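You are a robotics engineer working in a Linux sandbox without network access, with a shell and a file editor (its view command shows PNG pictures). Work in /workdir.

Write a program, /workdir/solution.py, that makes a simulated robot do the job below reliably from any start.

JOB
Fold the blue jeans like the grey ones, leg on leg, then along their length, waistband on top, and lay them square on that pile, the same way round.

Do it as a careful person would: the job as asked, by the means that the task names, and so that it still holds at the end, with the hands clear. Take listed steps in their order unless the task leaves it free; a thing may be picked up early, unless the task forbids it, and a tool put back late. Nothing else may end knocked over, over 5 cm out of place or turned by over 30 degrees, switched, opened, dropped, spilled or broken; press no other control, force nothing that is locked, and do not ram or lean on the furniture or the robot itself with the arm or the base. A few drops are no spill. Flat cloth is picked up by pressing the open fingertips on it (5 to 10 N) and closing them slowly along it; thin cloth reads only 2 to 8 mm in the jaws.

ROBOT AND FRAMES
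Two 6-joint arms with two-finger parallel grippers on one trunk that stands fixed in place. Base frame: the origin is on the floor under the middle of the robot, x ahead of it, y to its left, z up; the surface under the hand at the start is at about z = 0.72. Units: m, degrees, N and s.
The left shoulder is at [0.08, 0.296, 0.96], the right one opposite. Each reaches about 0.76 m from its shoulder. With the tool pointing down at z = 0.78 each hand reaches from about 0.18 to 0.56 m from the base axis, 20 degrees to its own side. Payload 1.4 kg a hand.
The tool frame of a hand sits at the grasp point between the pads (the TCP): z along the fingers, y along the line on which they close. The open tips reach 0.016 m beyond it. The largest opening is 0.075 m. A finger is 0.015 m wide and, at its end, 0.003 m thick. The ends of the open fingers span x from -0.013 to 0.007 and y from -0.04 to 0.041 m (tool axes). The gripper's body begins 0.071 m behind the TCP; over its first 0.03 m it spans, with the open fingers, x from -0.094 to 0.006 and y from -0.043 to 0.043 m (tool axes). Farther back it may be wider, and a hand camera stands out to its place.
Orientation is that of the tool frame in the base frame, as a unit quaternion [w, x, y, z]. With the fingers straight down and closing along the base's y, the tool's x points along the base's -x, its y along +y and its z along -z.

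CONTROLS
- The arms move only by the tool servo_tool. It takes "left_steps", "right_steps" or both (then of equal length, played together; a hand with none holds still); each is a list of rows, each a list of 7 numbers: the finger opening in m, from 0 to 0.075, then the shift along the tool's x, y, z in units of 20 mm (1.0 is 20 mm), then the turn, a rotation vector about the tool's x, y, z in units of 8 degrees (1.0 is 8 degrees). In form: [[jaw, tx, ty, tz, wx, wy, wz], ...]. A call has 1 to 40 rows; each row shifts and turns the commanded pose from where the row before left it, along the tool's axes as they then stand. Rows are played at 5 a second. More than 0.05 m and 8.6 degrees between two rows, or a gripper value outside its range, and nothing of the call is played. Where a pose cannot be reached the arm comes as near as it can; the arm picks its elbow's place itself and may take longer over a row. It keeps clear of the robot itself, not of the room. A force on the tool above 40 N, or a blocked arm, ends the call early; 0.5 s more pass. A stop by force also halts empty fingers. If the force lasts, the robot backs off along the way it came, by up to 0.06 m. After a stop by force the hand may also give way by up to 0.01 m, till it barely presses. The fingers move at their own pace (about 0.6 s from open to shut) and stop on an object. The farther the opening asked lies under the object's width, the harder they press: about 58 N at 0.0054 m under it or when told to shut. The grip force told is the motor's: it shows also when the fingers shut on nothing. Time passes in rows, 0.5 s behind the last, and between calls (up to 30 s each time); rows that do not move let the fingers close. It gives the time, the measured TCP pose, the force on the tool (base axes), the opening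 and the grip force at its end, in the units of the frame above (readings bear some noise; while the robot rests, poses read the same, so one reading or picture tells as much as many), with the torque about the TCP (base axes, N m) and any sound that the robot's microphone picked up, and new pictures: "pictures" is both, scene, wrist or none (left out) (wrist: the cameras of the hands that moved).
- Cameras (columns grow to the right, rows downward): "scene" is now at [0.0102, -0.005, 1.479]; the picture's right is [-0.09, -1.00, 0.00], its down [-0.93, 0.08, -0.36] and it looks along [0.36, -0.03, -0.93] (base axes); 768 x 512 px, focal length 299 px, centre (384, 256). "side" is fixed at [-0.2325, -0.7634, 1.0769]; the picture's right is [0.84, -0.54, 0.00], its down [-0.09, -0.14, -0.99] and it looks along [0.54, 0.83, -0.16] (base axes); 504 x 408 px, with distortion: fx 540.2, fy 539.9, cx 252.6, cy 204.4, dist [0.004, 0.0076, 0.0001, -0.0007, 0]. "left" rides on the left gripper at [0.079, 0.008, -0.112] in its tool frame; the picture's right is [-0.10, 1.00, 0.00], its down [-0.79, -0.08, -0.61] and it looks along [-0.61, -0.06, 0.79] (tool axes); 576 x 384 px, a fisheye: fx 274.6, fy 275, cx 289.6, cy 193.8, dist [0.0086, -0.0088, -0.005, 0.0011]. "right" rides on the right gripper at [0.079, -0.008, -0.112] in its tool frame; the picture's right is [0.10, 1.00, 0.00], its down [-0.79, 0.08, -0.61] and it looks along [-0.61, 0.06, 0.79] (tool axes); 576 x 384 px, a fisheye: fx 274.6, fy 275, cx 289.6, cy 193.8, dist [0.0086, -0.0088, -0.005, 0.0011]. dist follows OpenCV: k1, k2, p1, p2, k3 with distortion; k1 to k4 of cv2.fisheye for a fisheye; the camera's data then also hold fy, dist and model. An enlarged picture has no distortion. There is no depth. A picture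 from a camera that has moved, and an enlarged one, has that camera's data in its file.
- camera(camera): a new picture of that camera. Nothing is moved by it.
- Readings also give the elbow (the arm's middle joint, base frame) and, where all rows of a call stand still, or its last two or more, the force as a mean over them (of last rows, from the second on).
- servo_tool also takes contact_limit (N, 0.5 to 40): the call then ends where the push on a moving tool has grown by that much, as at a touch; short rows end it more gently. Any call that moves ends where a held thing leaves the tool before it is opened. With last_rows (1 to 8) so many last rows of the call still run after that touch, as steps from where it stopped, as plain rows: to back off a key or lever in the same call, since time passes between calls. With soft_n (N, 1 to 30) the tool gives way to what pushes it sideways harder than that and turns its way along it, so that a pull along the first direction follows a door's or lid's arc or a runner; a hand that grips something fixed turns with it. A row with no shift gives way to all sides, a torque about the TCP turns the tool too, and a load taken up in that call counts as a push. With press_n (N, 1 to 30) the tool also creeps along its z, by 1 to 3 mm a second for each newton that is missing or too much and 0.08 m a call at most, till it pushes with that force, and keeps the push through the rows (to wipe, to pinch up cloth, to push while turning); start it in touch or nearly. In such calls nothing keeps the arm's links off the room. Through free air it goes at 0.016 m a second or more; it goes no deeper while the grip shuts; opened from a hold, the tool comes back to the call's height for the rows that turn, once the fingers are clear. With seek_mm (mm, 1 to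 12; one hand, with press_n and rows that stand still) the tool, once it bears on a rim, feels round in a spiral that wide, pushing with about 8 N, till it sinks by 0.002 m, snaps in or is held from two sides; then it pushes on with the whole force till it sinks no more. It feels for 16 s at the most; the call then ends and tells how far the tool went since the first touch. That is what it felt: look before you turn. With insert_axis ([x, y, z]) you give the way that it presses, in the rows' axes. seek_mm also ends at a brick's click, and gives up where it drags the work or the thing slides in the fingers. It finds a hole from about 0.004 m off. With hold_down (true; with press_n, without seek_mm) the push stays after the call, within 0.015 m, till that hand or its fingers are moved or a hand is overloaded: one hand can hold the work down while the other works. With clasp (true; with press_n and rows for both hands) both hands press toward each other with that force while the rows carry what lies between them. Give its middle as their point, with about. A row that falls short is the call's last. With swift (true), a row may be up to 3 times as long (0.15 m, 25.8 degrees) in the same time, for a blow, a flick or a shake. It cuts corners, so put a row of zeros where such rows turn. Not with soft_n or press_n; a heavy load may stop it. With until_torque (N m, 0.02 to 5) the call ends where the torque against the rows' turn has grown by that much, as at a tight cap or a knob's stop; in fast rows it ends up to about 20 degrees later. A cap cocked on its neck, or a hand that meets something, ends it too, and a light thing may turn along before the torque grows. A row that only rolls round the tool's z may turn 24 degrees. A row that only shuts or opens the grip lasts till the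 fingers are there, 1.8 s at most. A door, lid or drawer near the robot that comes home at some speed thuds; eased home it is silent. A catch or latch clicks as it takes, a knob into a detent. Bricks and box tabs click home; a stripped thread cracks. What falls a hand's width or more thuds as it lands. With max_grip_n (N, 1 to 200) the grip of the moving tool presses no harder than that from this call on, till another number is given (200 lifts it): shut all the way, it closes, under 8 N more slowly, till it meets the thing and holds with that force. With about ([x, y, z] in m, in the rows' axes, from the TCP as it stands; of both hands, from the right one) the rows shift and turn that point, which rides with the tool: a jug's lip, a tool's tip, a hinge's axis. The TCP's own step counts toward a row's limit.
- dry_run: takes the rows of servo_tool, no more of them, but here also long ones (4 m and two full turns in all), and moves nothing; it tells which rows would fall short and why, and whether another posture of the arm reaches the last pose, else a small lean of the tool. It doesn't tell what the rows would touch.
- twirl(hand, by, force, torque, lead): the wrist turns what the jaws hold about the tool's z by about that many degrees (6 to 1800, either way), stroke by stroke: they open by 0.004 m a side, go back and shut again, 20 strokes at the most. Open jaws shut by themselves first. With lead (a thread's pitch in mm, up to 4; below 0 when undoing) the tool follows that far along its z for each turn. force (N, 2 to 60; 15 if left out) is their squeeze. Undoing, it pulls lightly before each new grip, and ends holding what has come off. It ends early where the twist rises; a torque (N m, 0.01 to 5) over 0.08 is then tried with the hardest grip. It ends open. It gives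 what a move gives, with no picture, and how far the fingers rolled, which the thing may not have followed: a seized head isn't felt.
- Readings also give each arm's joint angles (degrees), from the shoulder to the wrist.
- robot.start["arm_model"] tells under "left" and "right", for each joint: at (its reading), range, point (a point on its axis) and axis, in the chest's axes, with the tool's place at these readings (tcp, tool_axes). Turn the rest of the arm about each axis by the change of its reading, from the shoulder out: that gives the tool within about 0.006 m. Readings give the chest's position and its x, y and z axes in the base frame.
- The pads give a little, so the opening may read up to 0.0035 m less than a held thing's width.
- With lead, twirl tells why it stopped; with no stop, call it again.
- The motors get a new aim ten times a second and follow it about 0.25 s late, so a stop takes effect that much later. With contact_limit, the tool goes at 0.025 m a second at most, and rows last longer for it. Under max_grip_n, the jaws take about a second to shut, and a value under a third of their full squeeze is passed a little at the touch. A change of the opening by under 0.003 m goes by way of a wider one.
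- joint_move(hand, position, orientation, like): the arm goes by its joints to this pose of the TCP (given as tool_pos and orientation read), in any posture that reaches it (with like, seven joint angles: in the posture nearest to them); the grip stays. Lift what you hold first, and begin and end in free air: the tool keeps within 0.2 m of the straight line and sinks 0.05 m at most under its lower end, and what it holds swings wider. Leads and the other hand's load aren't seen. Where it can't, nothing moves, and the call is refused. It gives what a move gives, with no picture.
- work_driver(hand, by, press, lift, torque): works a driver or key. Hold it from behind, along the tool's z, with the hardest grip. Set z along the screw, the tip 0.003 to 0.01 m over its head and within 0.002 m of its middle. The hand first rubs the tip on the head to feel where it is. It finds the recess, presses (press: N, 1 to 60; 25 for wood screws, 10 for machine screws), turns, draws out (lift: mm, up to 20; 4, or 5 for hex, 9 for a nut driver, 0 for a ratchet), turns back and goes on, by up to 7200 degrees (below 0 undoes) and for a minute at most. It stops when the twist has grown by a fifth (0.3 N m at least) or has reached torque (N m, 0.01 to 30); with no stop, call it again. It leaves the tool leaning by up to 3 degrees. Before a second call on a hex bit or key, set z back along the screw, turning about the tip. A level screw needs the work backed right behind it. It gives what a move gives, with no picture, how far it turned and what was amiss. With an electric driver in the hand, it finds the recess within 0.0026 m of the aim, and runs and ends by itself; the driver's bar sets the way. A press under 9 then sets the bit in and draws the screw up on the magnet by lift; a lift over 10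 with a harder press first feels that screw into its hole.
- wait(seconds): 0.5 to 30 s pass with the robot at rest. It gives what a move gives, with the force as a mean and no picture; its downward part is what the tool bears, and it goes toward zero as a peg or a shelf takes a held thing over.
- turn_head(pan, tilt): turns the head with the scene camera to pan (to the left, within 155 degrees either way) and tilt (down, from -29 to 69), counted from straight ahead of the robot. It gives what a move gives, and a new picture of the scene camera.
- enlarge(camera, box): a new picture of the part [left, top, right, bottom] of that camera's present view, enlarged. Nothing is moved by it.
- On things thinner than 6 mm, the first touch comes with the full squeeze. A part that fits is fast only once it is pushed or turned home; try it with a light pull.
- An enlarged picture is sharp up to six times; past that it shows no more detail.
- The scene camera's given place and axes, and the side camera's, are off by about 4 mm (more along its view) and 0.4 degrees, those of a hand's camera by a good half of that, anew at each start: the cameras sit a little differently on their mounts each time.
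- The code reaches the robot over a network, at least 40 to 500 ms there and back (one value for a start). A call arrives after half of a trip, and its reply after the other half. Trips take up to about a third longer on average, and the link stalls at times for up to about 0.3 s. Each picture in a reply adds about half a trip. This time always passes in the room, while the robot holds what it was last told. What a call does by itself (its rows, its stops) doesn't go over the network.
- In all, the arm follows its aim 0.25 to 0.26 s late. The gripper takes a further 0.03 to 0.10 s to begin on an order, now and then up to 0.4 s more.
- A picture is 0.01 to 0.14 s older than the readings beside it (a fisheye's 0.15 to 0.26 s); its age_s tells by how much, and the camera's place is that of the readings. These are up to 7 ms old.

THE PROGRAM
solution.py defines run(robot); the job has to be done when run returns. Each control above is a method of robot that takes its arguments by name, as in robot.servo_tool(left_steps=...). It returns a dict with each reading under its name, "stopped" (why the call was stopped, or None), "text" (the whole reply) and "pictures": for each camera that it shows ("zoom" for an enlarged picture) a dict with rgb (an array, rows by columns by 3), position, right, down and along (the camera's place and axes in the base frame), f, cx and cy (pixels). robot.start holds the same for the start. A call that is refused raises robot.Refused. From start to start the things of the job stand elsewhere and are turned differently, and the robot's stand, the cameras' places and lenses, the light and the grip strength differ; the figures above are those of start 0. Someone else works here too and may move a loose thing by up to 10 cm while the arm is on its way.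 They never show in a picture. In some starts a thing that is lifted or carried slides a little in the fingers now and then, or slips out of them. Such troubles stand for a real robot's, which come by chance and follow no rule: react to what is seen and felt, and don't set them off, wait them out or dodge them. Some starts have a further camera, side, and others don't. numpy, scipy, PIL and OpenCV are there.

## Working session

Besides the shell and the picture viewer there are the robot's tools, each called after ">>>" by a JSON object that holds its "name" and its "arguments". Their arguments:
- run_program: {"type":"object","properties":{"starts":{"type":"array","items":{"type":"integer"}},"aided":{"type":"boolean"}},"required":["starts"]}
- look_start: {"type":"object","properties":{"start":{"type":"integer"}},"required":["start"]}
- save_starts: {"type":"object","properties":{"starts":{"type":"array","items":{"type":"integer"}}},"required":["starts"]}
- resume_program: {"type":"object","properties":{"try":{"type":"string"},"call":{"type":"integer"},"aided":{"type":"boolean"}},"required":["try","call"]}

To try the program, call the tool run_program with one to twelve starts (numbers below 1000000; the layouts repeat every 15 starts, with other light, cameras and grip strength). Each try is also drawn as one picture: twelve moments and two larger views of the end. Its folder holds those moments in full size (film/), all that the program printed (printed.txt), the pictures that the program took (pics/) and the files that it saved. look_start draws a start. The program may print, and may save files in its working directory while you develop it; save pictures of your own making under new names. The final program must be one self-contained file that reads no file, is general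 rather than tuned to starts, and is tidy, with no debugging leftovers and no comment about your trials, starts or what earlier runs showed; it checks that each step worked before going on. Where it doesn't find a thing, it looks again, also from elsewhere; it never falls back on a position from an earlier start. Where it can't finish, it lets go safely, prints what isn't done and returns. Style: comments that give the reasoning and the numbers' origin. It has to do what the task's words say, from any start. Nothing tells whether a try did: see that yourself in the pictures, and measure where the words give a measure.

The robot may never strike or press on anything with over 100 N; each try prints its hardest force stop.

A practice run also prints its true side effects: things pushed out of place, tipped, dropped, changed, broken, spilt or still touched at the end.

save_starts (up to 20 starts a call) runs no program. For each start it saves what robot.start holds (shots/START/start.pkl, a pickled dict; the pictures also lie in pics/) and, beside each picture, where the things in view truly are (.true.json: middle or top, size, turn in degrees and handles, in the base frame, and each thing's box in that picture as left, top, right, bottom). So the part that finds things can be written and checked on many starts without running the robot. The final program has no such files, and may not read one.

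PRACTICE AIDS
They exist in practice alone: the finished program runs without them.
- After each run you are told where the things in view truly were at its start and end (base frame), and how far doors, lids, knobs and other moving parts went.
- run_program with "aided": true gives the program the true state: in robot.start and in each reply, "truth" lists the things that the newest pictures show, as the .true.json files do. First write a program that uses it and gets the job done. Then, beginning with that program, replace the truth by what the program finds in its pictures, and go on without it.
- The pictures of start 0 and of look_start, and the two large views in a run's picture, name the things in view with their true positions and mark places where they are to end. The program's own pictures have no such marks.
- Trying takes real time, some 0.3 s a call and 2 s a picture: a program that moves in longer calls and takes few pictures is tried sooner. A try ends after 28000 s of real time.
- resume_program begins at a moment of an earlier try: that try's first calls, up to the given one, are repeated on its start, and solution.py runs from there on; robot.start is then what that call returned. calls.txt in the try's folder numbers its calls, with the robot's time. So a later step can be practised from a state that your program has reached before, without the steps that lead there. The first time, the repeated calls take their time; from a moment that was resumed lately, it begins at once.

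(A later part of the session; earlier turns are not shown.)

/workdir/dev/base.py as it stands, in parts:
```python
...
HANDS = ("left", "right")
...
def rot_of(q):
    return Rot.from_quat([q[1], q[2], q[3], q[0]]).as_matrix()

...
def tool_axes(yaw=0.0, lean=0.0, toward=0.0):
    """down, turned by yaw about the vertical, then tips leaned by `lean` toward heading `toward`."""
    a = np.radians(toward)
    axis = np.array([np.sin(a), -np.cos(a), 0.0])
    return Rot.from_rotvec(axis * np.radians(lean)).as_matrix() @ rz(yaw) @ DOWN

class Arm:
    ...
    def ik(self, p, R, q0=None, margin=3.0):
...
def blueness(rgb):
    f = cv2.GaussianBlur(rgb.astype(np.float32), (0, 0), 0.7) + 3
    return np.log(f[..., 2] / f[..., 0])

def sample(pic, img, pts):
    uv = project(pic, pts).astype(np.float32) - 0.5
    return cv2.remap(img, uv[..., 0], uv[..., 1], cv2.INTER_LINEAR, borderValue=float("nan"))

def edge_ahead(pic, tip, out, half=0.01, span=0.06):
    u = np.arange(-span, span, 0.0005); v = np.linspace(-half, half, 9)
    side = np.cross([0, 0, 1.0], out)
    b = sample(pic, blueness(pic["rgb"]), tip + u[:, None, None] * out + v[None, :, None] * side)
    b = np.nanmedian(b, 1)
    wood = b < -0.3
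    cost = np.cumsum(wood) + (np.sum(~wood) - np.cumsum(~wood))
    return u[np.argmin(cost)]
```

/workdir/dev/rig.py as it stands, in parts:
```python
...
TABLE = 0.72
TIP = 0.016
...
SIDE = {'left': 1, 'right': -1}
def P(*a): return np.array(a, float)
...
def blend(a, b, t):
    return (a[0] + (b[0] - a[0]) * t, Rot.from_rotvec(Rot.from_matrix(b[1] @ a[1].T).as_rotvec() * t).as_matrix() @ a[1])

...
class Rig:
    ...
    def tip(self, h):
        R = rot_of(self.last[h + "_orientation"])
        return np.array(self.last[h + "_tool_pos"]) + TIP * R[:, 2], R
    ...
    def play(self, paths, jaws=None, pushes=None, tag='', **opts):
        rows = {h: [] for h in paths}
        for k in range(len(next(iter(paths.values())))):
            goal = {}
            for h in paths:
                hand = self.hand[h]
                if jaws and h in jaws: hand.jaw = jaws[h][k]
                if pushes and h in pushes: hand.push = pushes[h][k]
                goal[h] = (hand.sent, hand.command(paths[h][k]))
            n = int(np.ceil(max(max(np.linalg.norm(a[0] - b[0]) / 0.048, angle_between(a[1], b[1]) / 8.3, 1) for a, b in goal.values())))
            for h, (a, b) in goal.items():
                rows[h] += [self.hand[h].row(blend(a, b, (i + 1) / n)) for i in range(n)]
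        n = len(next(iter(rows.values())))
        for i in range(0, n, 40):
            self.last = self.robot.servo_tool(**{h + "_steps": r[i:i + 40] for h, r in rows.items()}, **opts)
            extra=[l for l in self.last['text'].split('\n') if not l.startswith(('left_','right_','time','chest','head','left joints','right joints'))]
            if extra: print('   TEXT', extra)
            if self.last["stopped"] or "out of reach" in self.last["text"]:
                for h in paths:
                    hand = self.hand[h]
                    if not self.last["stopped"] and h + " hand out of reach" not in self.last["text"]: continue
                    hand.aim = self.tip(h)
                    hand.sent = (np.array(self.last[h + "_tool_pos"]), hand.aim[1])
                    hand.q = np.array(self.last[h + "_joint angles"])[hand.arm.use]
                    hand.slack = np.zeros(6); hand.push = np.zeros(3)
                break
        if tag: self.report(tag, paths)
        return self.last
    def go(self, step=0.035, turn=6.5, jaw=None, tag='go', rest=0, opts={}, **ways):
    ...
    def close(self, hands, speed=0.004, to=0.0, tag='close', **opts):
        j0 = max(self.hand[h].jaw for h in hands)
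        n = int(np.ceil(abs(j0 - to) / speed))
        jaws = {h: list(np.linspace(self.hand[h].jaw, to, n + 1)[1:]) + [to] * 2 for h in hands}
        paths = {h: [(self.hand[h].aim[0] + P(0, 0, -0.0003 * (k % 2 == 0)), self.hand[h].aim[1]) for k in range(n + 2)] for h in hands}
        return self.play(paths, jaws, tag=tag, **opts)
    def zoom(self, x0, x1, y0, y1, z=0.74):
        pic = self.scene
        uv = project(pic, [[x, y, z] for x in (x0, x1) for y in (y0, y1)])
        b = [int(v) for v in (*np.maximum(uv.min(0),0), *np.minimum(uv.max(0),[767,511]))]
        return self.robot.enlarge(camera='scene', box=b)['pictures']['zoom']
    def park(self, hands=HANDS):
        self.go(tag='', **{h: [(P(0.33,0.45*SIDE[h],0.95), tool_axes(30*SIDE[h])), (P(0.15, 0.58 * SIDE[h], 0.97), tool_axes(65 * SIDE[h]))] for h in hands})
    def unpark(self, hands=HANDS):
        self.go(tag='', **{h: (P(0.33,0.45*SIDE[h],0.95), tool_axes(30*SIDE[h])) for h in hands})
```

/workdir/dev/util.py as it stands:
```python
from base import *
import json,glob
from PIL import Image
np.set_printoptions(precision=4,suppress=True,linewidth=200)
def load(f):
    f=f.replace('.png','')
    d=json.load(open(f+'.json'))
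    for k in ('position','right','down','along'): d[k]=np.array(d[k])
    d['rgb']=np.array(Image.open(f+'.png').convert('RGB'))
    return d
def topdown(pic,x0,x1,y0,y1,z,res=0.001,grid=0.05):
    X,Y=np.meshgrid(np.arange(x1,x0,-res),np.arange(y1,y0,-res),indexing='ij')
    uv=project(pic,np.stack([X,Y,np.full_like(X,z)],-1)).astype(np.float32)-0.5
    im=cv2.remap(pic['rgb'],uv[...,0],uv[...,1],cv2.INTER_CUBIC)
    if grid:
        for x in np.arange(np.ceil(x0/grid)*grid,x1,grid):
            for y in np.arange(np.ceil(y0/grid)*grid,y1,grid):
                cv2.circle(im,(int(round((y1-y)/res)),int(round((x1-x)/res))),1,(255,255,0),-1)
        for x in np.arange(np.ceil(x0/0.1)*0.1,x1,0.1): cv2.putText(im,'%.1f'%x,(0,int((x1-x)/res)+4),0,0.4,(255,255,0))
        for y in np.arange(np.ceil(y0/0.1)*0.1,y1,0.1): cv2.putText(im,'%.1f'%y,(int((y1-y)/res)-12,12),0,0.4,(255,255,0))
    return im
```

View /workdir/pics/m.png

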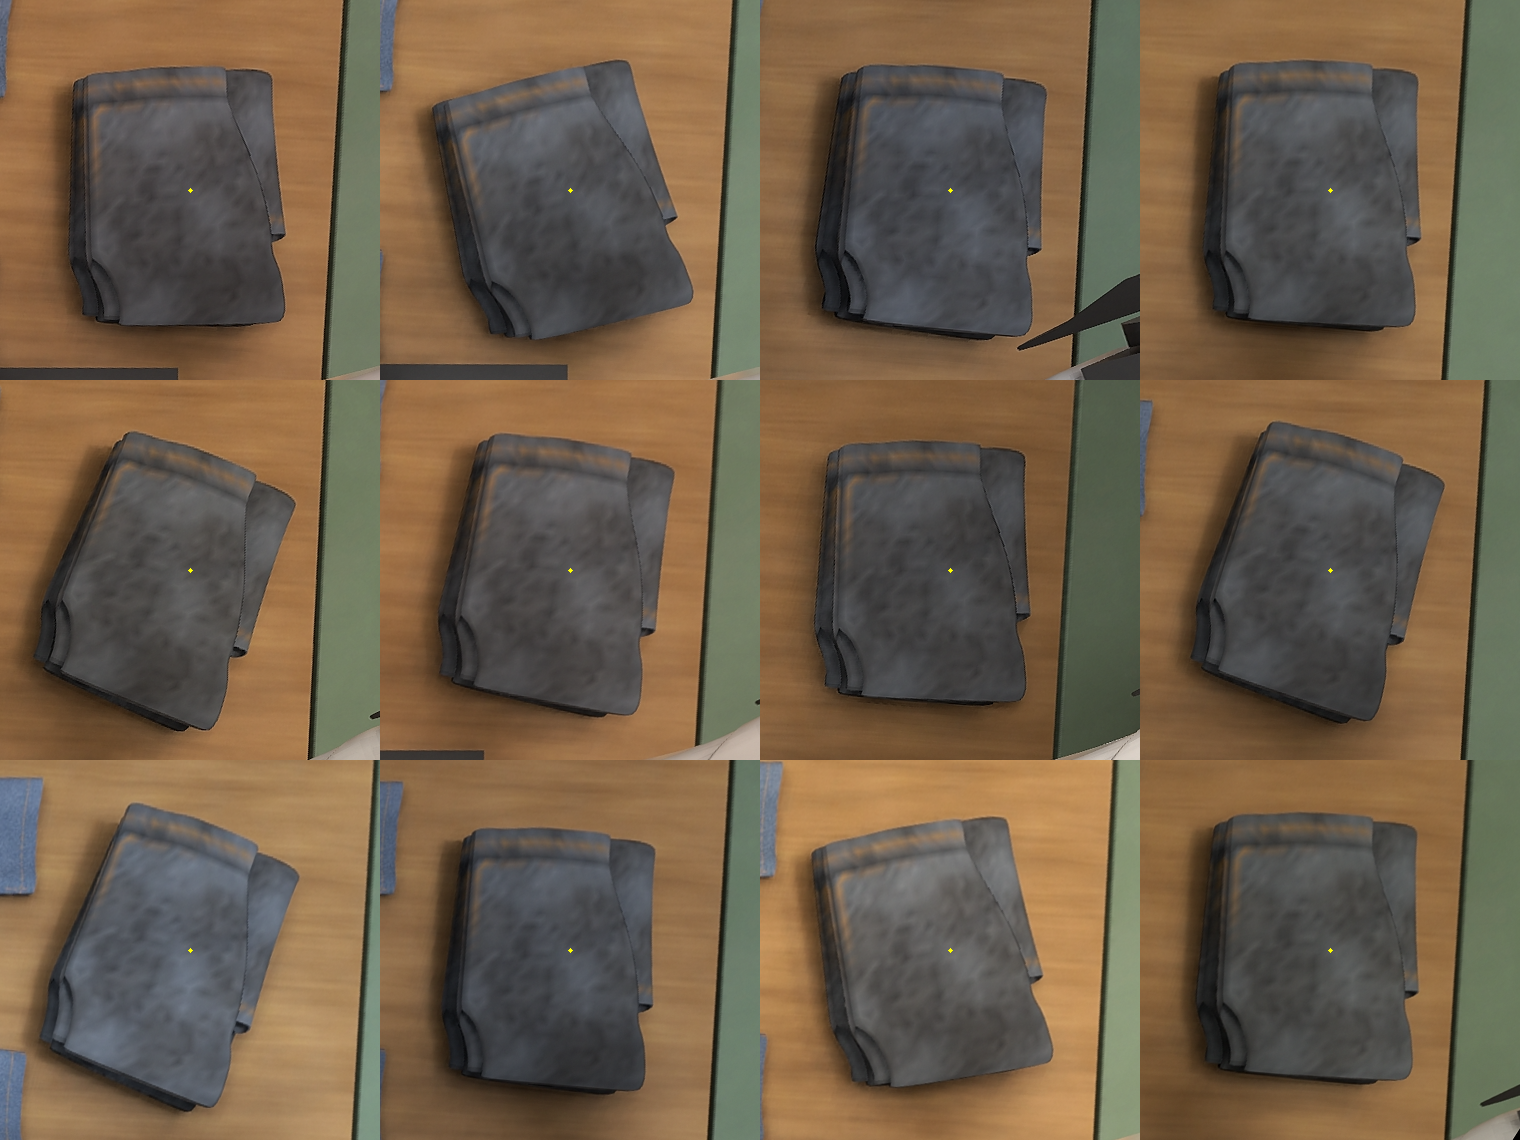

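View /workdir/pics/m2.png

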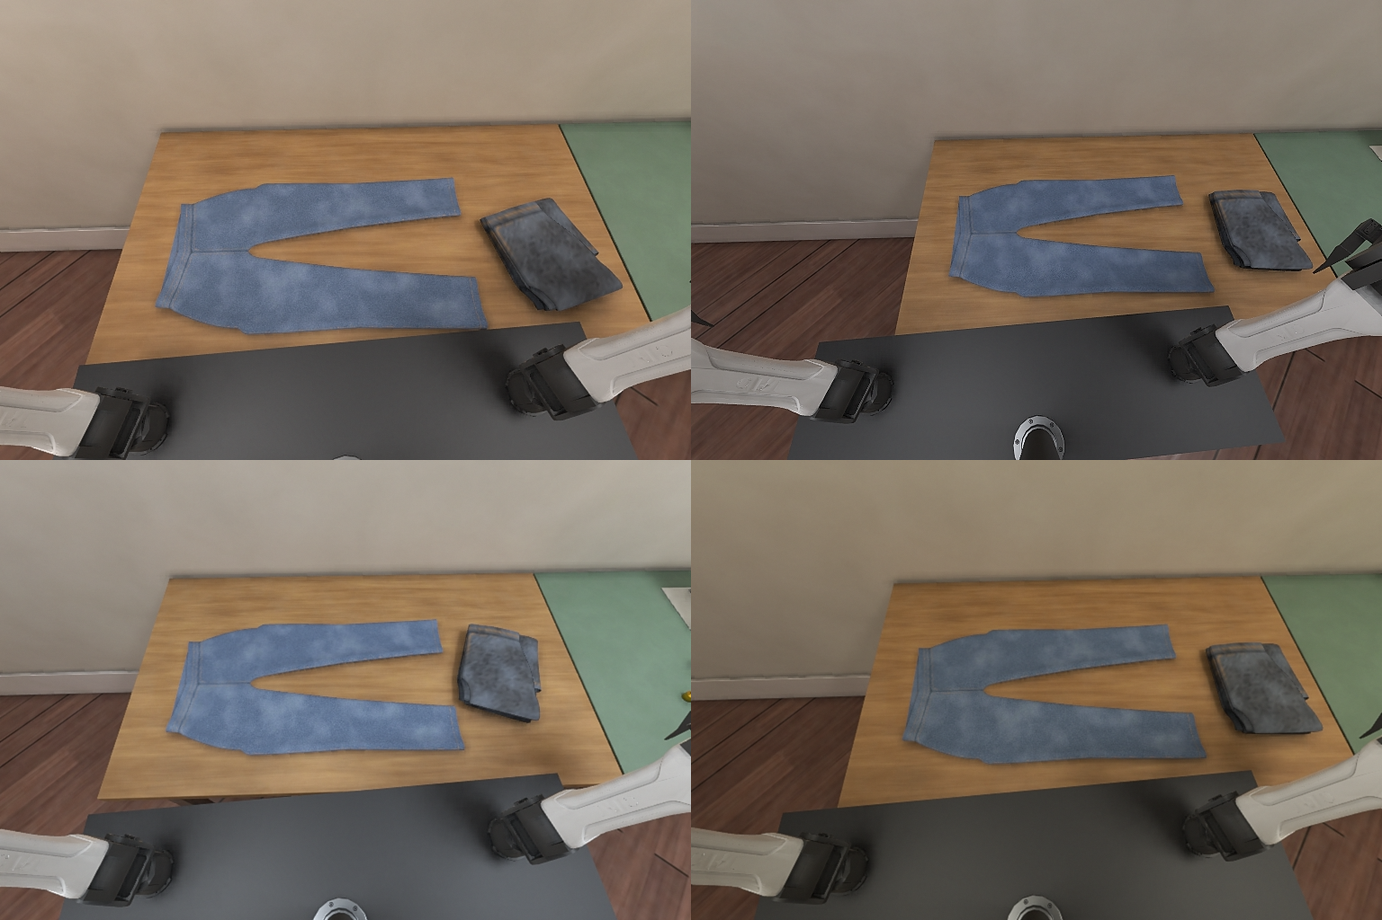

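```bash
cd /workdir/dev; cat > see.py <<'E'

RES = 0.002
GX, GY = np.meshgrid(np.arange(0.10, 0.90, RES), np.arange(-1.0, 0.8, RES), indexing="ij")
def disc(r): return cv2.getStructuringElement(cv2.MORPH_ELLIPSE, (2 * int(round(r / RES)) + 1,) * 2)
def opened(m, r): return cv2.morphologyEx(m.astype(np.uint8), cv2.MORPH_OPEN, disc(r)) > 0
def grown(m, r): return cv2.dilate(m.astype(np.uint8), disc(r)) > 0
def largest(m):
    n, lab, st, _ = cv2.connectedComponentsWithStats(m.astype(np.uint8), connectivity=4)
    return lab == 1 + np.argmax(st[1:, 4]) if n > 1 else np.zeros_like(m)
def heading(deg): return P(np.cos(np.radians(deg)), np.sin(np.radians(deg)), 0)
def up(z): return P(0, 0, z)

class View:
    def __init__(self, pic, z=TABLE + 0.008):
        self.pic, self.z = pic, z
        pts = np.stack([GX, GY, np.full_like(GX, z)], -1)
        self.b = sample(pic, blueness(pic["rgb"]), pts)
        self.wood = np.median(self.b[self.b < -0.45])
        core = largest(opened(self.b > self.wood + 0.87, 0.006))
        self.level = np.median(self.b[core])
        self.blue = largest(opened(grown(core, 0.008) & (self.b > (self.wood + self.level) / 2), 0.002))

class Shape:
    def __init__(self, mask, head):
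        self.head = head
        self.S, self.T = heading(head), heading(head + 90)
        p = np.stack([GX[mask], GY[mask], 0 * GX[mask]], -1)
        self.s, self.t = p @ self.S, p @ self.T
        self.s0, self.s1 = np.percentile(self.s, [0.15, 99.85])
        self.length = self.s1 - self.s0
        self.area = len(p) * RES ** 2
    def at(self, s, t, z=0.0): return s * self.S + t * self.T + up(TABLE + z)
    def across(self, s, w=0.005):
        t = self.t[np.abs(self.s - s) < w]
        return np.percentile(t, [0.5, 99.5])
    def along(self, t, w=0.008):
        s = self.s[np.abs(self.t - t) < w]
        return np.percentile(s, [0.2, 99.8])

def flat_shape(mask):
    best = None
    for head in np.arange(-125, -55, 0.5):
        sh = Shape(mask[::2, ::2].repeat(2, 0).repeat(2, 1) & mask, head) if False else None
    p = np.stack([GX[mask], GY[mask]], -1)
    w, v = np.linalg.eigh(np.cov(p.T)); a = v[:, 1] * -np.sign(v[1, 1])
    sh = Shape(mask, np.degrees(np.arctan2(a[1], a[0])))
    for _ in range(2):
        ss = sh.s0 + sh.length * np.linspace(0.04, 0.96, 20)
        k = np.polyfit(ss, [sh.across(s).mean() for s in ss], 1)
        sh = Shape(mask, sh.head + np.degrees(k[0]))
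    sh.mid = np.median([sh.across(s).mean() for s in sh.s0 + sh.length * np.linspace(0.04, 0.96, 20)])
    return sh

def strip_shape(mask, head, lo=0.33, hi=0.95):
    sh = Shape(mask, head)
    for _ in range(2):
        ss = sh.s0 + sh.length * np.linspace(lo, hi, 16)
        k = np.polyfit(ss, [sh.across(s)[0] for s in ss], 1)
        sh = Shape(mask, sh.head + np.degrees(k[0]))
    return sh

def find_pile(pic, blue, wood, height=0.054):
    top = TABLE + height
    pts = np.stack([GX, GY, np.full_like(GX, top)], -1)
    f = cv2.GaussianBlur(pic["rgb"].astype(np.float32), (0, 0), 0.7) + 3
    b = sample(pic, np.log(f[..., 2] / f[..., 0]), pts)
    green = sample(pic, np.log(f[..., 1] ** 2 / f[..., 0] / f[..., 2]), pts)
    isw = b < wood + 0.3
    grey = (b > wood + 0.4) & (green < np.median(green[isw]) + 0.12)
    cam = np.asarray(pic["position"]); k = (top - cam[2]) / (TABLE - cam[2])
    n, lab, st, _ = cv2.connectedComponentsWithStats(opened(grey, 0.008).astype(np.uint8), connectivity=4)
    best = None
    for i in range(1, n):
        m = lab == i
        if not 0.025 < st[i, 4] * RES ** 2 < 0.09 or np.median(b[m]) > wood + 0.87: continue
        ring = grown(m, 0.014) & ~grown(m, 0.004)
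        score = isw[ring].mean()
        if score > 0.5 and (best is None or score > best[0]): best = score, m
    if best is None: return None
    m = best[1]
    # top face: the points whose foot also falls within the silhouette
    u = ((cam[0] + (GX - cam[0]) * k - GX[0, 0]) / RES).astype(np.float32); v = ((cam[1] + (GY - cam[1]) * k - GY[0, 0]) / RES).astype(np.float32)
    face = m & (cv2.remap(m.astype(np.uint8), v, u, cv2.INTER_NEAREST) > 0)
    return m, face, b
E
python3 - <<'E'
import re
s=open('see.py').read()
s=s.replace("""    best = None
    for head in np.arange(-125, -55, 0.5):
        sh = Shape(mask[::2, ::2].repeat(2, 0).repeat(2, 1) & mask, head) if False else None
""","")
open('see.py','w').write(s)
E
cat > tsee.py <<'E'
from util import *
exec(open('rig.py').read()); exec(open('see.py').read())
import re
ds=sorted(glob.glob('/workdir/runs/013_*'),key=lambda d:int(re.findall(r'start(\d+)',d)[0]))
T={0:(.358,-.507,-88),1:(.349,-.503,-76),2:(.398,-.686,-96),3:(.408,-.523,-92),5:(.375,-.574,-112),7:(.364,-.58,-100),9:(.381,-.554,-91),10:(.405,-.505,-108),11:(.466,-.465,-111),12:(.393,-.493,-94),13:(.382,-.49,-81),14:(.394,-.619,-93)}
ims=[]
for d in ds:
    k=int(re.findall(r'start(\d+)',d)[0])
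    pic=load(glob.glob(d+'/pics/00[1-9]_scene.png')[0])
    v=View(pic); sh=flat_shape(v.blue)
    r=find_pile(pic,v.blue,v.wood)
    s='%2d wood %.2f lvl %.2f head %.1f L %.3f area %.4f O %s w %s'%(k,v.wood,v.level-v.wood,sh.head,sh.length,sh.area,sh.at(sh.s0,sh.mid)[:2].round(3),np.round([np.ptp(sh.across(sh.s0+s))/2 for s in (.02,.08,.25,.69)],3))
    if r:
        m,face,b=r
        c,wh,a=cv2.minAreaRect(np.stack([GX[face],GY[face]],-1).astype(np.float32))
        if wh[0]<wh[1]: a+=90; wh=wh[::-1]
        a=(a+90)%180-90
        s+=' pile %s %s %.1f b %.2f'%((np.array(c)-T[k][:2]).round(3),np.round(wh,3),a-T[k][2]-90,np.median(b[m])-v.wood)
    print(s)
E
python3 tsee.py
```

```text
 0 wood -0.76 lvl 0.99 head -93.2 L 0.713 area 0.2139 O [0.435 0.377] w [0.135 0.161 0.199 0.204] pile [0.002 0.001] [0.244 0.186] -0.7 b 0.73
 1 wood -0.70 lvl 1.00 head -93.3 L 0.720 area 0.2171 O [0.434 0.38 ] w [0.13  0.163 0.2   0.204] pile [-0.008 -0.004] [0.255 0.183] 0.3 b 0.73
 2 wood -0.65 lvl 1.00 head -93.0 L 0.718 area 0.2162 O [0.466 0.203] w [0.137 0.162 0.199 0.202] pile [ 0.001 -0.003] [0.242 0.181] 0.1 b 0.74
 3 wood -0.71 lvl 1.00 head -93.3 L 0.720 area 0.2194 O [0.513 0.387] w [0.139 0.163 0.201 0.204] pile [0.005 0.004] [0.246 0.182] 2.0 b 0.74
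 5 wood -0.79 lvl 0.99 head -93.0 L 0.706 area 0.2091 O [0.427 0.312] w [0.135 0.159 0.196 0.2  ] pile [0.001 0.014] [0.238 0.185] 0.7 b 0.73
 7 wood -0.78 lvl 0.99 head -93.2 L 0.713 area 0.2146 O [0.439 0.306] w [0.137 0.161 0.199 0.204] pile [ 0.008 -0.002] [0.241 0.184] -1.3 b 0.73
 9 wood -0.74 lvl 1.00 head -93.3 L 0.714 area 0.2150 O [0.479 0.351] w [0.138 0.162 0.199 0.201] pile [0.007 0.013] [0.24  0.178] 1.0 b 0.74
10 wood -0.74 lvl 1.00 head -93.4 L 0.719 area 0.2184 O [0.446 0.386] w [0.139 0.163 0.2   0.205] pile [ 0.012 -0.   ] [0.242 0.188] -2.0 b 0.75
11 wood -0.60 lvl 0.98 head -93.3 L 0.719 area 0.2175 O [0.513 0.395] w [0.128 0.163 0.2   0.204] pile [0.008 0.011] [0.241 0.192] -0.8 b 0.73
12 wood -0.65 lvl 1.01 head -93.4 L 0.703 area 0.2083 O [0.436 0.371] w [0.135 0.159 0.195 0.199] pile [0.001 0.007] [0.237 0.18 ] -0.8 b 0.73
13 wood -0.76 lvl 0.97 head -93.0 L 0.713 area 0.2115 O [0.438 0.384] w [0.097 0.162 0.199 0.204] pile [0.005 0.008] [0.246 0.181] 0.6 b 0.70
14 wood -0.77 lvl 1.00 head -93.1 L 0.722 area 0.2205 O [0.482 0.283] w [0.14  0.164 0.201 0.205] pile [0.014 0.004] [0.244 0.183] -0.0 b 0.74
```

```bash
cd /workdir/dev; python3 - <<'E'
s=open('rig.py').read()
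s=s.replace("(P(0.15, 0.58 * SIDE[h], 0.97), tool_axes(65 * SIDE[h]))","(P(0.10, 0.58 * SIDE[h], 0.97), tool_axes(75 * SIDE[h]))")
s=s.replace("            if extra: print('   TEXT', extra)\n","            if extra: print('   TEXT', str(extra)[:230])\n")
open('rig.py','w').write(s)
E
cat > job.py <<'E'

BASE = {h: P(0.06, 0.3 * SIDE[h], 0) for h in HANDS}
def turned(R, axis, deg): return Rot.from_rotvec(np.asarray(axis, float) * np.radians(deg)).as_matrix() @ R
def tilt(R, lean, toward): return turned(R, heading(toward - 90), lean)

def reach(g, h, tip, R, toward=None, lean=0.0):
    """R leaned as little as needed for the arm to reach tip"""
    arm = g.hand[h].arm
    if toward is None:
        d = tip - BASE[h]; toward = np.degrees(np.arctan2(d[1], d[0]))
    lean = min(lean, (tip[0] - 0.285) / 0.06 * 25) if abs(tip[1]) < 0.5 and tip[0] < 0.36 else lean
    for l in np.arange(lean, 48, 3.0):
        Rl = tilt(R, l, toward)
        if all(arm.ik(p - TIP * Rl[:, 2], Rl, None, 7.0)[1] < 0.001 for p in (tip, tip + up(0.03))): return Rl
    print('   unreachable', h, tip.round(3))
    return Rl

def look(g, zoom=True):
    g.park()
    pic = g.robot.camera(camera='scene')['pictures']['scene']
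    g.scene = pic
    v = View(pic)
    if zoom:
        g.zoom(GX[v.blue].min() - 0.05, GX[v.blue].max() + 0.05, GY[v.blue].min() - 0.05, GY[v.blue].max() + 0.05)
    return v

def settle(g, grips, force=5):
    """grips: hand -> dict(at, R, out, inset, jaw)"""
    hs = list(grips)
    for h in hs: g.hand[h].jaw = grips[h]['jaw']
    g.unpark(hs)
    g.go(**{h: (grips[h]['at'] + up(0.05), grips[h]['R']) for h in hs}, tag='')
    for k in range(3):
        g.go(**{h: [(q['at'] + up(0.015), q['R']), (q['at'], q['R'])] for h, q in grips.items()}, step=0.012, tag='')
        r = g.play({h: [g.hand[h].aim] * 3 for h in hs}, None, {h: [up(-f) for f in (3, force, force)] for h in hs}, pictures='wrist')
        e = {h: edge_ahead(r['pictures'][h], g.tip(h)[0], grips[h]['out']) - grips[h]['inset'] for h in hs}
        print('  edge', np.round(list(e.values()), 3), [r[h + '_force'][2] for h in hs], [round(g.tip(h)[0][2], 3) for h in hs])
        if k == 2 or all(abs(e[h]) < grips[h].get('tol', 0.003) for h in hs): break
        g.go(**{h: (q['at'] + up(0.018), q['R']) for h, q in grips.items()}, step=0.012, tag='')
        for h in hs: grips[h]['at'] = grips[h]['at'] + grips[h]['out'] * np.clip(e[h], -0.03, 0.03)

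def shut(g, grips, speed=0.006):
    hs = list(grips)
    n = int(np.ceil(max(q['jaw'] for q in grips.values()) / speed))
    u = np.r_[np.arange(1, n + 1) / n, 1, 1]
    paths = {h: [(q['at'] - q['out'] * q.get('follow', 0) * q['jaw'] / 2 * a + up(-0.0003 * (k % 2 == 0)), q['R']) for k, a in enumerate(u)] for h, q in grips.items()}
    r = g.play(paths, {h: list(q['jaw'] * (1 - u)) for h, q in grips.items()}, pictures='wrist')
    print('  w', [r[h + '_gripper_width'] for h in hs])
    for h in hs: grips[h]['held'] = paths[h][-1][0]

def let_go(g, hs, to=0.04, force=0, away=None):
    if force: g.play({h: [g.hand[h].aim] * 2 for h in hs}, None, {h: [up(-force)] * 2 for h in hs})
    print('  w before release', [g.last[h + '_gripper_width'] for h in hs])
    g.close(hs, 0.01, to, tag='')
    g.go(**{h: (g.hand[h].aim[0] + (up(0.06) if away is None else away), g.hand[h].aim[1]) for h in hs}, step=0.02, tag='')

def fold_legs(g, sh, V):
    J = lambda s, t, z: sh.at(sh.s0 + s, sh.mid + t, z)
    edge = lambda s: sh.across(sh.s0 + s)[1] - sh.mid
    yaw = sh.head + 90
    sl, sr = V['sl'], sh.length - 0.036
    yl = np.degrees(np.arctan2(edge(sl + 0.02) - edge(sl - 0.02), 0.04)) * V['yl']
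    grips = {}
    for h, s, y, inset in (('left', sl, yaw + yl, V['inset']), ('right', sr, yaw, 0.005)):
        at = J(s, edge(s) - inset, 0.003)
        grips[h] = dict(at=at, R=reach(g, h, at, tool_axes(y), y, 20), out=heading(y), inset=inset, jaw=0.05)
    settle(g, grips); shut(g, grips)
    tl, tr = edge(sl) - V['inset'], edge(sr) - 0.005
    L = [(J(sl + 0.006, tl - 0.02, 0.05), grips['left']['R'])]; R = [(J(sr - 0.018, tr - 0.022, 0.06), grips['right']['R'])]
    ts = [(0.61, 0.115), (0.25, 0.135), (-0.1, 0.125), (-0.355, 0.105), (-0.58, 0.075), (-0.76, 0.045), (-0.9, 0.012)]
    ths = [45, 70, 92, 110, 130, 152, 176]
    endl = reach(g, 'left', J(sl, -tl + 0.024, 0.01), tool_axes(yaw - yl), 0, -10)
    endr = reach(g, 'right', J(sr, -0.9 * tr, 0.01), tool_axes(yaw), 0, -20)
    for k, (th, (t, z)) in enumerate(zip(ths, ts)):
        c, s = np.cos(np.radians(th)), np.sin(np.radians(th)); u = (k + 1) / 7
        rl = tl - 0.012 - 0.012 * u
        L.append((J(sl + 0.006 - 0.012 * u * u, rl * c, 0.003 + 0.95 * rl * s), blend((0, grips['left']['R']), (0, endl), u)[1]))
        R.append((J(sr - 0.018 + 0.012 * u * u, t * tr, z), blend((0, grips['right']['R']), (0, endr), u)[1]))
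    g.go(left=L, right=R, tag='', step=0.025, opts=dict(pictures='wrist'))
    let_go(g, HANDS, 0.05, V['press'])

def end_grip(g, h, sh, s, t, sign, depth, jaw, roll, follow, z=0.003):
    out = sh.S * sign
    inset = depth - jaw / 2
    at = sh.at(s, t, z) - out * inset
    yaw = sh.head + 90
    R = reach(g, h, at, tilt(tool_axes(yaw), roll, sh.head + (180 if sign > 0 else 0)), yaw)
    return dict(at=at + up(jaw / 2 * np.sin(np.radians(abs(roll)))), R=R, out=out, inset=inset, jaw=jaw, follow=follow, tol=0.005)

def rehang(g, sh, V):
    yaw = sh.head + 90
    sl = sh.s0 + V['sa']; tl = sh.across(sl)[1] - 0.008
    at = sh.at(sl, tl, 0.006)
    tr = sh.across(sh.s1 - 0.03)[1] - 0.025
    grips = {'left': dict(at=at, R=reach(g, 'left', at, tool_axes(yaw), yaw), out=sh.T, inset=0.008, jaw=0.05),
             'right': end_grip(g, 'right', sh, sh.along(tr)[1], tr, 1, 0.04, 0.06, 0, 1)}
    settle(g, grips); shut(g, grips)
    tn = sh.across(sh.s0 + 0.3)[0]
    xn = sh.at(sh.s0 + 0.3, tn)[0]; shift = 0.31 - xn
    ways = {h: [] for h in HANDS}
    for dt, z in [(-0.02, 0.06), (-0.08, 0.15), (shift - 0.19, 0.23), (shift - 0.21, 0.20), (shift - 0.16, 0.15), (shift - 0.09, 0.10), (shift - 0.03, 0.04), (shift, 0.008)]:
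        for h, q in grips.items():
            p = q['held'] + sh.T * dt * (1 if h == 'left' else 0.7) + sh.T * shift * (0 if h == 'left' or z > 0.05 and dt > -0.09 and len(ways[h]) < 2 else 0.3) + up(z) - sh.S * (0.008 if h == 'right' else 0)
            ways[h].append((p, reach(g, h, p, tool_axes(yaw), yaw)))
    g.go(**{h: w[:4] for h, w in ways.items()}, step=0.025, tag='')
    g.zoom(0.2, 0.7, -0.4, 0.55)
    g.go(**{h: w[4:] for h, w in ways.items()}, step=0.02, tag='')
    let_go(g, HANDS, 0.05, V['press'])

def fold_end(g, h, sh, q, travel, roll):
    settle(g, {h: q}); shut(g, {h: q})
    p0 = q['held']; back = -q['out']; r = travel / 2
    head = np.degrees(np.arctan2(q['out'][1], q['out'][0])); yaw = sh.head + 90
    way = []
    for a, z in [(0.1, 0.3), (0.4, 0.65), (0.8, 0.88), (1.2, 0.85), (1.55, 0.62), (1.8, 0.35), (2.0, 0.0)]:
        p = p0 + back * a * r + up(z * r + 0.012 * a / 2)
        way.append((p, reach(g, h, p, tilt(tool_axes(yaw), roll * (a - 1), head), yaw)))
    g.go(**{h: way}, step=0.025, tag='', opts=dict(pictures='wrist'))
    let_go(g, [h], 0.05, 0, back * 0.02 + up(0.06))

def carry(g, sh, pile, V):
    c, ph, length = pile
    t0, t1 = np.percentile(sh.t, [0.5, 99.5]); t = (t0 + t1) / 2
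    q = end_grip(g, 'right', sh, sh.along(t)[1], t, 1, V['depth'], 0.075, V['roll'], V['follow'])
    settle(g, {'right': q}, V['force']); shut(g, {'right': q})
    p0 = q['held']; yaw = sh.head + 90; Lb = (p0 @ sh.S) - sh.s0
    way = []
    for a, z in [(0.01, 0.04), (0.06, 0.13), (0.14, 0.22), (0.16, Lb + 0.10)]:
        p = p0 - sh.S * a + up(z); way.append((p, reach(g, 'right', p, tool_axes(yaw))))
    g.go(right=way, step=0.025, tag='lift')
    D = heading(ph); top = 0.054
    near = c - D * length / 2 + up(TABLE + top)
    p = near + D * 0.03 + up(Lb + 0.04)
    g.go(right=(p, reach(g, 'right', p, tool_axes(ph + 90))), step=0.025, turn=5, tag='over', rest=3, opts=dict(pictures='both'))
    way = []
    for a, z in [(0.05, Lb - 0.01), (0.35 * Lb, 0.8 * Lb), (0.62 * Lb, 0.52 * Lb), (0.85 * Lb, 0.25 * Lb), (Lb, 0.015)]:
        p = near + D * a + up(z); way.append((p, reach(g, 'right', p, tool_axes(ph + 90))))
    g.go(right=way, step=0.02, tag='laid', opts=dict(pictures='both'))
    let_go(g, ['right'], 0.075, 0, D * 0.015 + up(0.07))

def pile_of(v):
    m, face, b = find_pile(v.pic, v.blue, v.wood)
    c, wh, a = cv2.minAreaRect(np.stack([GX[face], GY[face]], -1).astype(np.float32))
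    if wh[0] < wh[1]: a += 90
    return P(c[0], c[1], 0), (a + 90) % 180 - 90, max(wh) + 0.02
E
cat > exp10.py <<'E'
def run(robot):
    g=Rig(robot)
    f=robot.start['pictures']['scene']['f']
    V=dict(sl=0.065,yl=1,inset=0.010,press=4,sa=0.05,hang=1,depth=0.055,roll=0,follow=1,force=6,f2=1,r2=0)
    V.update({299.4:dict(hang=0),286.1:dict(sl=0.08,hang=0,roll=20,follow=0.5,f2=0),391.1:dict(sl=0.05,inset=0.014,roll=20,r2=15),393.7:dict(sa=0.09,yl=0,follow=0,f2=0.5),315.2:dict(sl=0.08,press=0,roll=30,depth=0.04,r2=15,f2=0.5),339.0:dict(sl=0.08,yl=0,sa=0.03,roll=10,force=9)}[round(f,1)])
    robot.turn_head(pan=-5,tilt=60)
    v=look(g); sh=flat_shape(v.blue); pile=pile_of(v)
    print('legs'); fold_legs(g,sh,V)
    v=look(g); sh=strip_shape(v.blue,sh.head)
    if V['hang']:
        print('hang'); rehang(g,sh,V)
        v=look(g); sh=strip_shape(v.blue,sh.head)
    print('hems',round(sh.length,3),round(sh.head,1))
    t=sh.across(sh.s1-0.03).mean()
    fold_end(g,'right',sh,end_grip(g,'right',sh,sh.along(t)[1],t,1,0.035,0.06,V['r2'],V['f2']),2*0.19-0.05,25)
    v=look(g); sh=strip_shape(v.blue,sh.head,0.42)
    print('waist',round(sh.length,3),round(sh.head,1))
    t=sh.across(sh.s0+0.025).mean()
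    fold_end(g,'left',sh,end_grip(g,'left',sh,sh.along(t)[0],t,-1,0.035,0.06,V['r2'],V['f2']),sh.length-0.04,20)
    v=look(g); sh=Shape(v.blue,sh.head)
    print('carry',round(sh.length,3),round(np.ptp(sh.t),3))
    carry(g,sh,pile,V)
    look(g)
E
cat > mk.sh <<'E'
#!/bin/bash
cd /workdir/dev; cat base.py rig.py see.py job.py $1 > ../solution.py; python3 -m py_compile ../solution.py
E
chmod +x mk.sh; ./mk.sh exp10.py
cat > fake.py <<'E'
"""Kinematic stand-in for the robot: catches crashes and unreachable poses before a real try."""
import sys,pickle,glob,importlib.util
from util import *
class Fake:
    class Refused(Exception): pass
    def __init__(s,k,M):
        s.start=pickle.load(open(f'/workdir/shots/{k}/start.pkl','rb')); s.r=dict(s.start); s.M=M; s.t=0; s.n=0
        g=glob.glob(f'/workdir/runs/013_start{k}/pics/00[1-9]_scene.png')
        s.pic=load(g[0])
    def out(s):
        s.n+=1; s.r=dict(s.r); s.r.update(time=s.t,stopped=None,text='',pictures=dict(s.start['pictures'],scene=s.pic,zoom=s.pic)); return s.r
    def servo_tool(s,left_steps=None,right_steps=None,**kw):
        s.r=dict(s.r)
        for h,rows in (('left',left_steps),('right',right_steps)):
            if rows is None: continue
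            assert 1<=len(rows)<=40
            p=np.array(s.r[h+'_tool_pos']); R=rot_of(s.r[h+'_orientation'])
            for r in rows:
                assert 0<=r[0]<=0.075 and np.linalg.norm(r[1:4])<=2.5 and np.linalg.norm(r[4:])*8<=8.6,r
                p=p+R@np.array(r[1:4])*0.02; R=R@Rot.from_rotvec(np.radians(np.array(r[4:])*8)).as_matrix()
            q=Rot.from_matrix(R).as_quat(); s.r[h+'_tool_pos']=list(p); s.r[h+'_orientation']=[q[3],*q[:3]]; s.r[h+'_gripper_width']=max(r[0],0.005); n=len(rows)
        s.t+=0.2*n+0.7
        return s.out()
    def camera(s,**k): return s.out()
    turn_head=enlarge=wait=camera
if __name__=='__main__':
    sp=importlib.util.spec_from_file_location('sol','/workdir/solution.py'); M=importlib.util.module_from_spec(sp); sp.loader.exec_module(M)
    for k in sys.argv[1:]:
        f=Fake(int(k),M); M.run(f); print('start',k,'time',round(f.t),'calls',f.n)
E
sed -i 's/^def edge_ahead(pic, tip, out, half=0.01, span=0.06):/def edge_ahead(pic, tip, out, half=0.01, span=0.06):/' base.py
python3 fake.py 0 2>&1 | grep -v edge | tail -40
```

```text
   TEXT ['']
carry 0.714 0.411
   unreachable right [0.43  0.2   0.723]
   TEXT ['']
   TEXT ['']
   TEXT ['']
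   TEXT ['']
   TEXT ['']
   TEXT ['']
   TEXT ['']
   TEXT ['']
   TEXT ['']
   TEXT ['']
   TEXT ['']
  w [0.005]
   unreachable right [0.438 0.307 0.763]
   unreachable right [0.442 0.357 0.853]
   unreachable right [0.448 0.437 0.943]
   unreachable right [0.449 0.457 0.902]
   TEXT ['']
lift   t=141.2 R [0.385 0.352 0.877] err [ -64. -105.  -25.] [ 9. -4. -3.] F [-0.6, 0.4, -0.6] w 0.005 
   unreachable right [ 0.258 -0.508  0.893]
   TEXT ['']
   TEXT ['']
over   t=152.6 R [ 0.447 -0.526  0.63 ] err [ 189.  -17. -263.] [-10.  40. -34.] F [-0.6, 0.4, -0.6] w 0.005 
   unreachable right [ 0.278 -0.508  0.843]
   unreachable right [ 0.256 -0.508  0.837]
   unreachable right [ 0.277 -0.508  0.815]
   unreachable right [ 0.295 -0.508  0.794]
   unreachable right [ 0.307 -0.507  0.789]
   TEXT ['']
laid   t=155.3 R [ 0.434 -0.531  0.597] err [ 126.  -24. -192.] [  1.  56. -25.] F [-0.6, 0.4, -0.6] w 0.005 
  w before release [0.005]
   TEXT ['']
   TEXT ['']
   !! ik miss right [ 0.2725 -0.4825  0.955 ] 0.4071 [-40. 113.   7.  83.  90.   1.]
   !! ik miss right [ 0.215 -0.515  0.96 ] 0.4154 [-53. 113.   7.  83.  90.  -1.]
   !! ik miss right [ 0.1288 -0.5637  0.9675] 0.4208 [-74. 113.   7.  83.  90.  -4.]
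   TEXT ['']
start 0 time 166 calls 75
```

```bash
cd /workdir/dev; sed -i "s/if not l.startswith((/if l and not l.startswith((/" rig.py; ./mk.sh exp10.py
```

```text
(no output)
```

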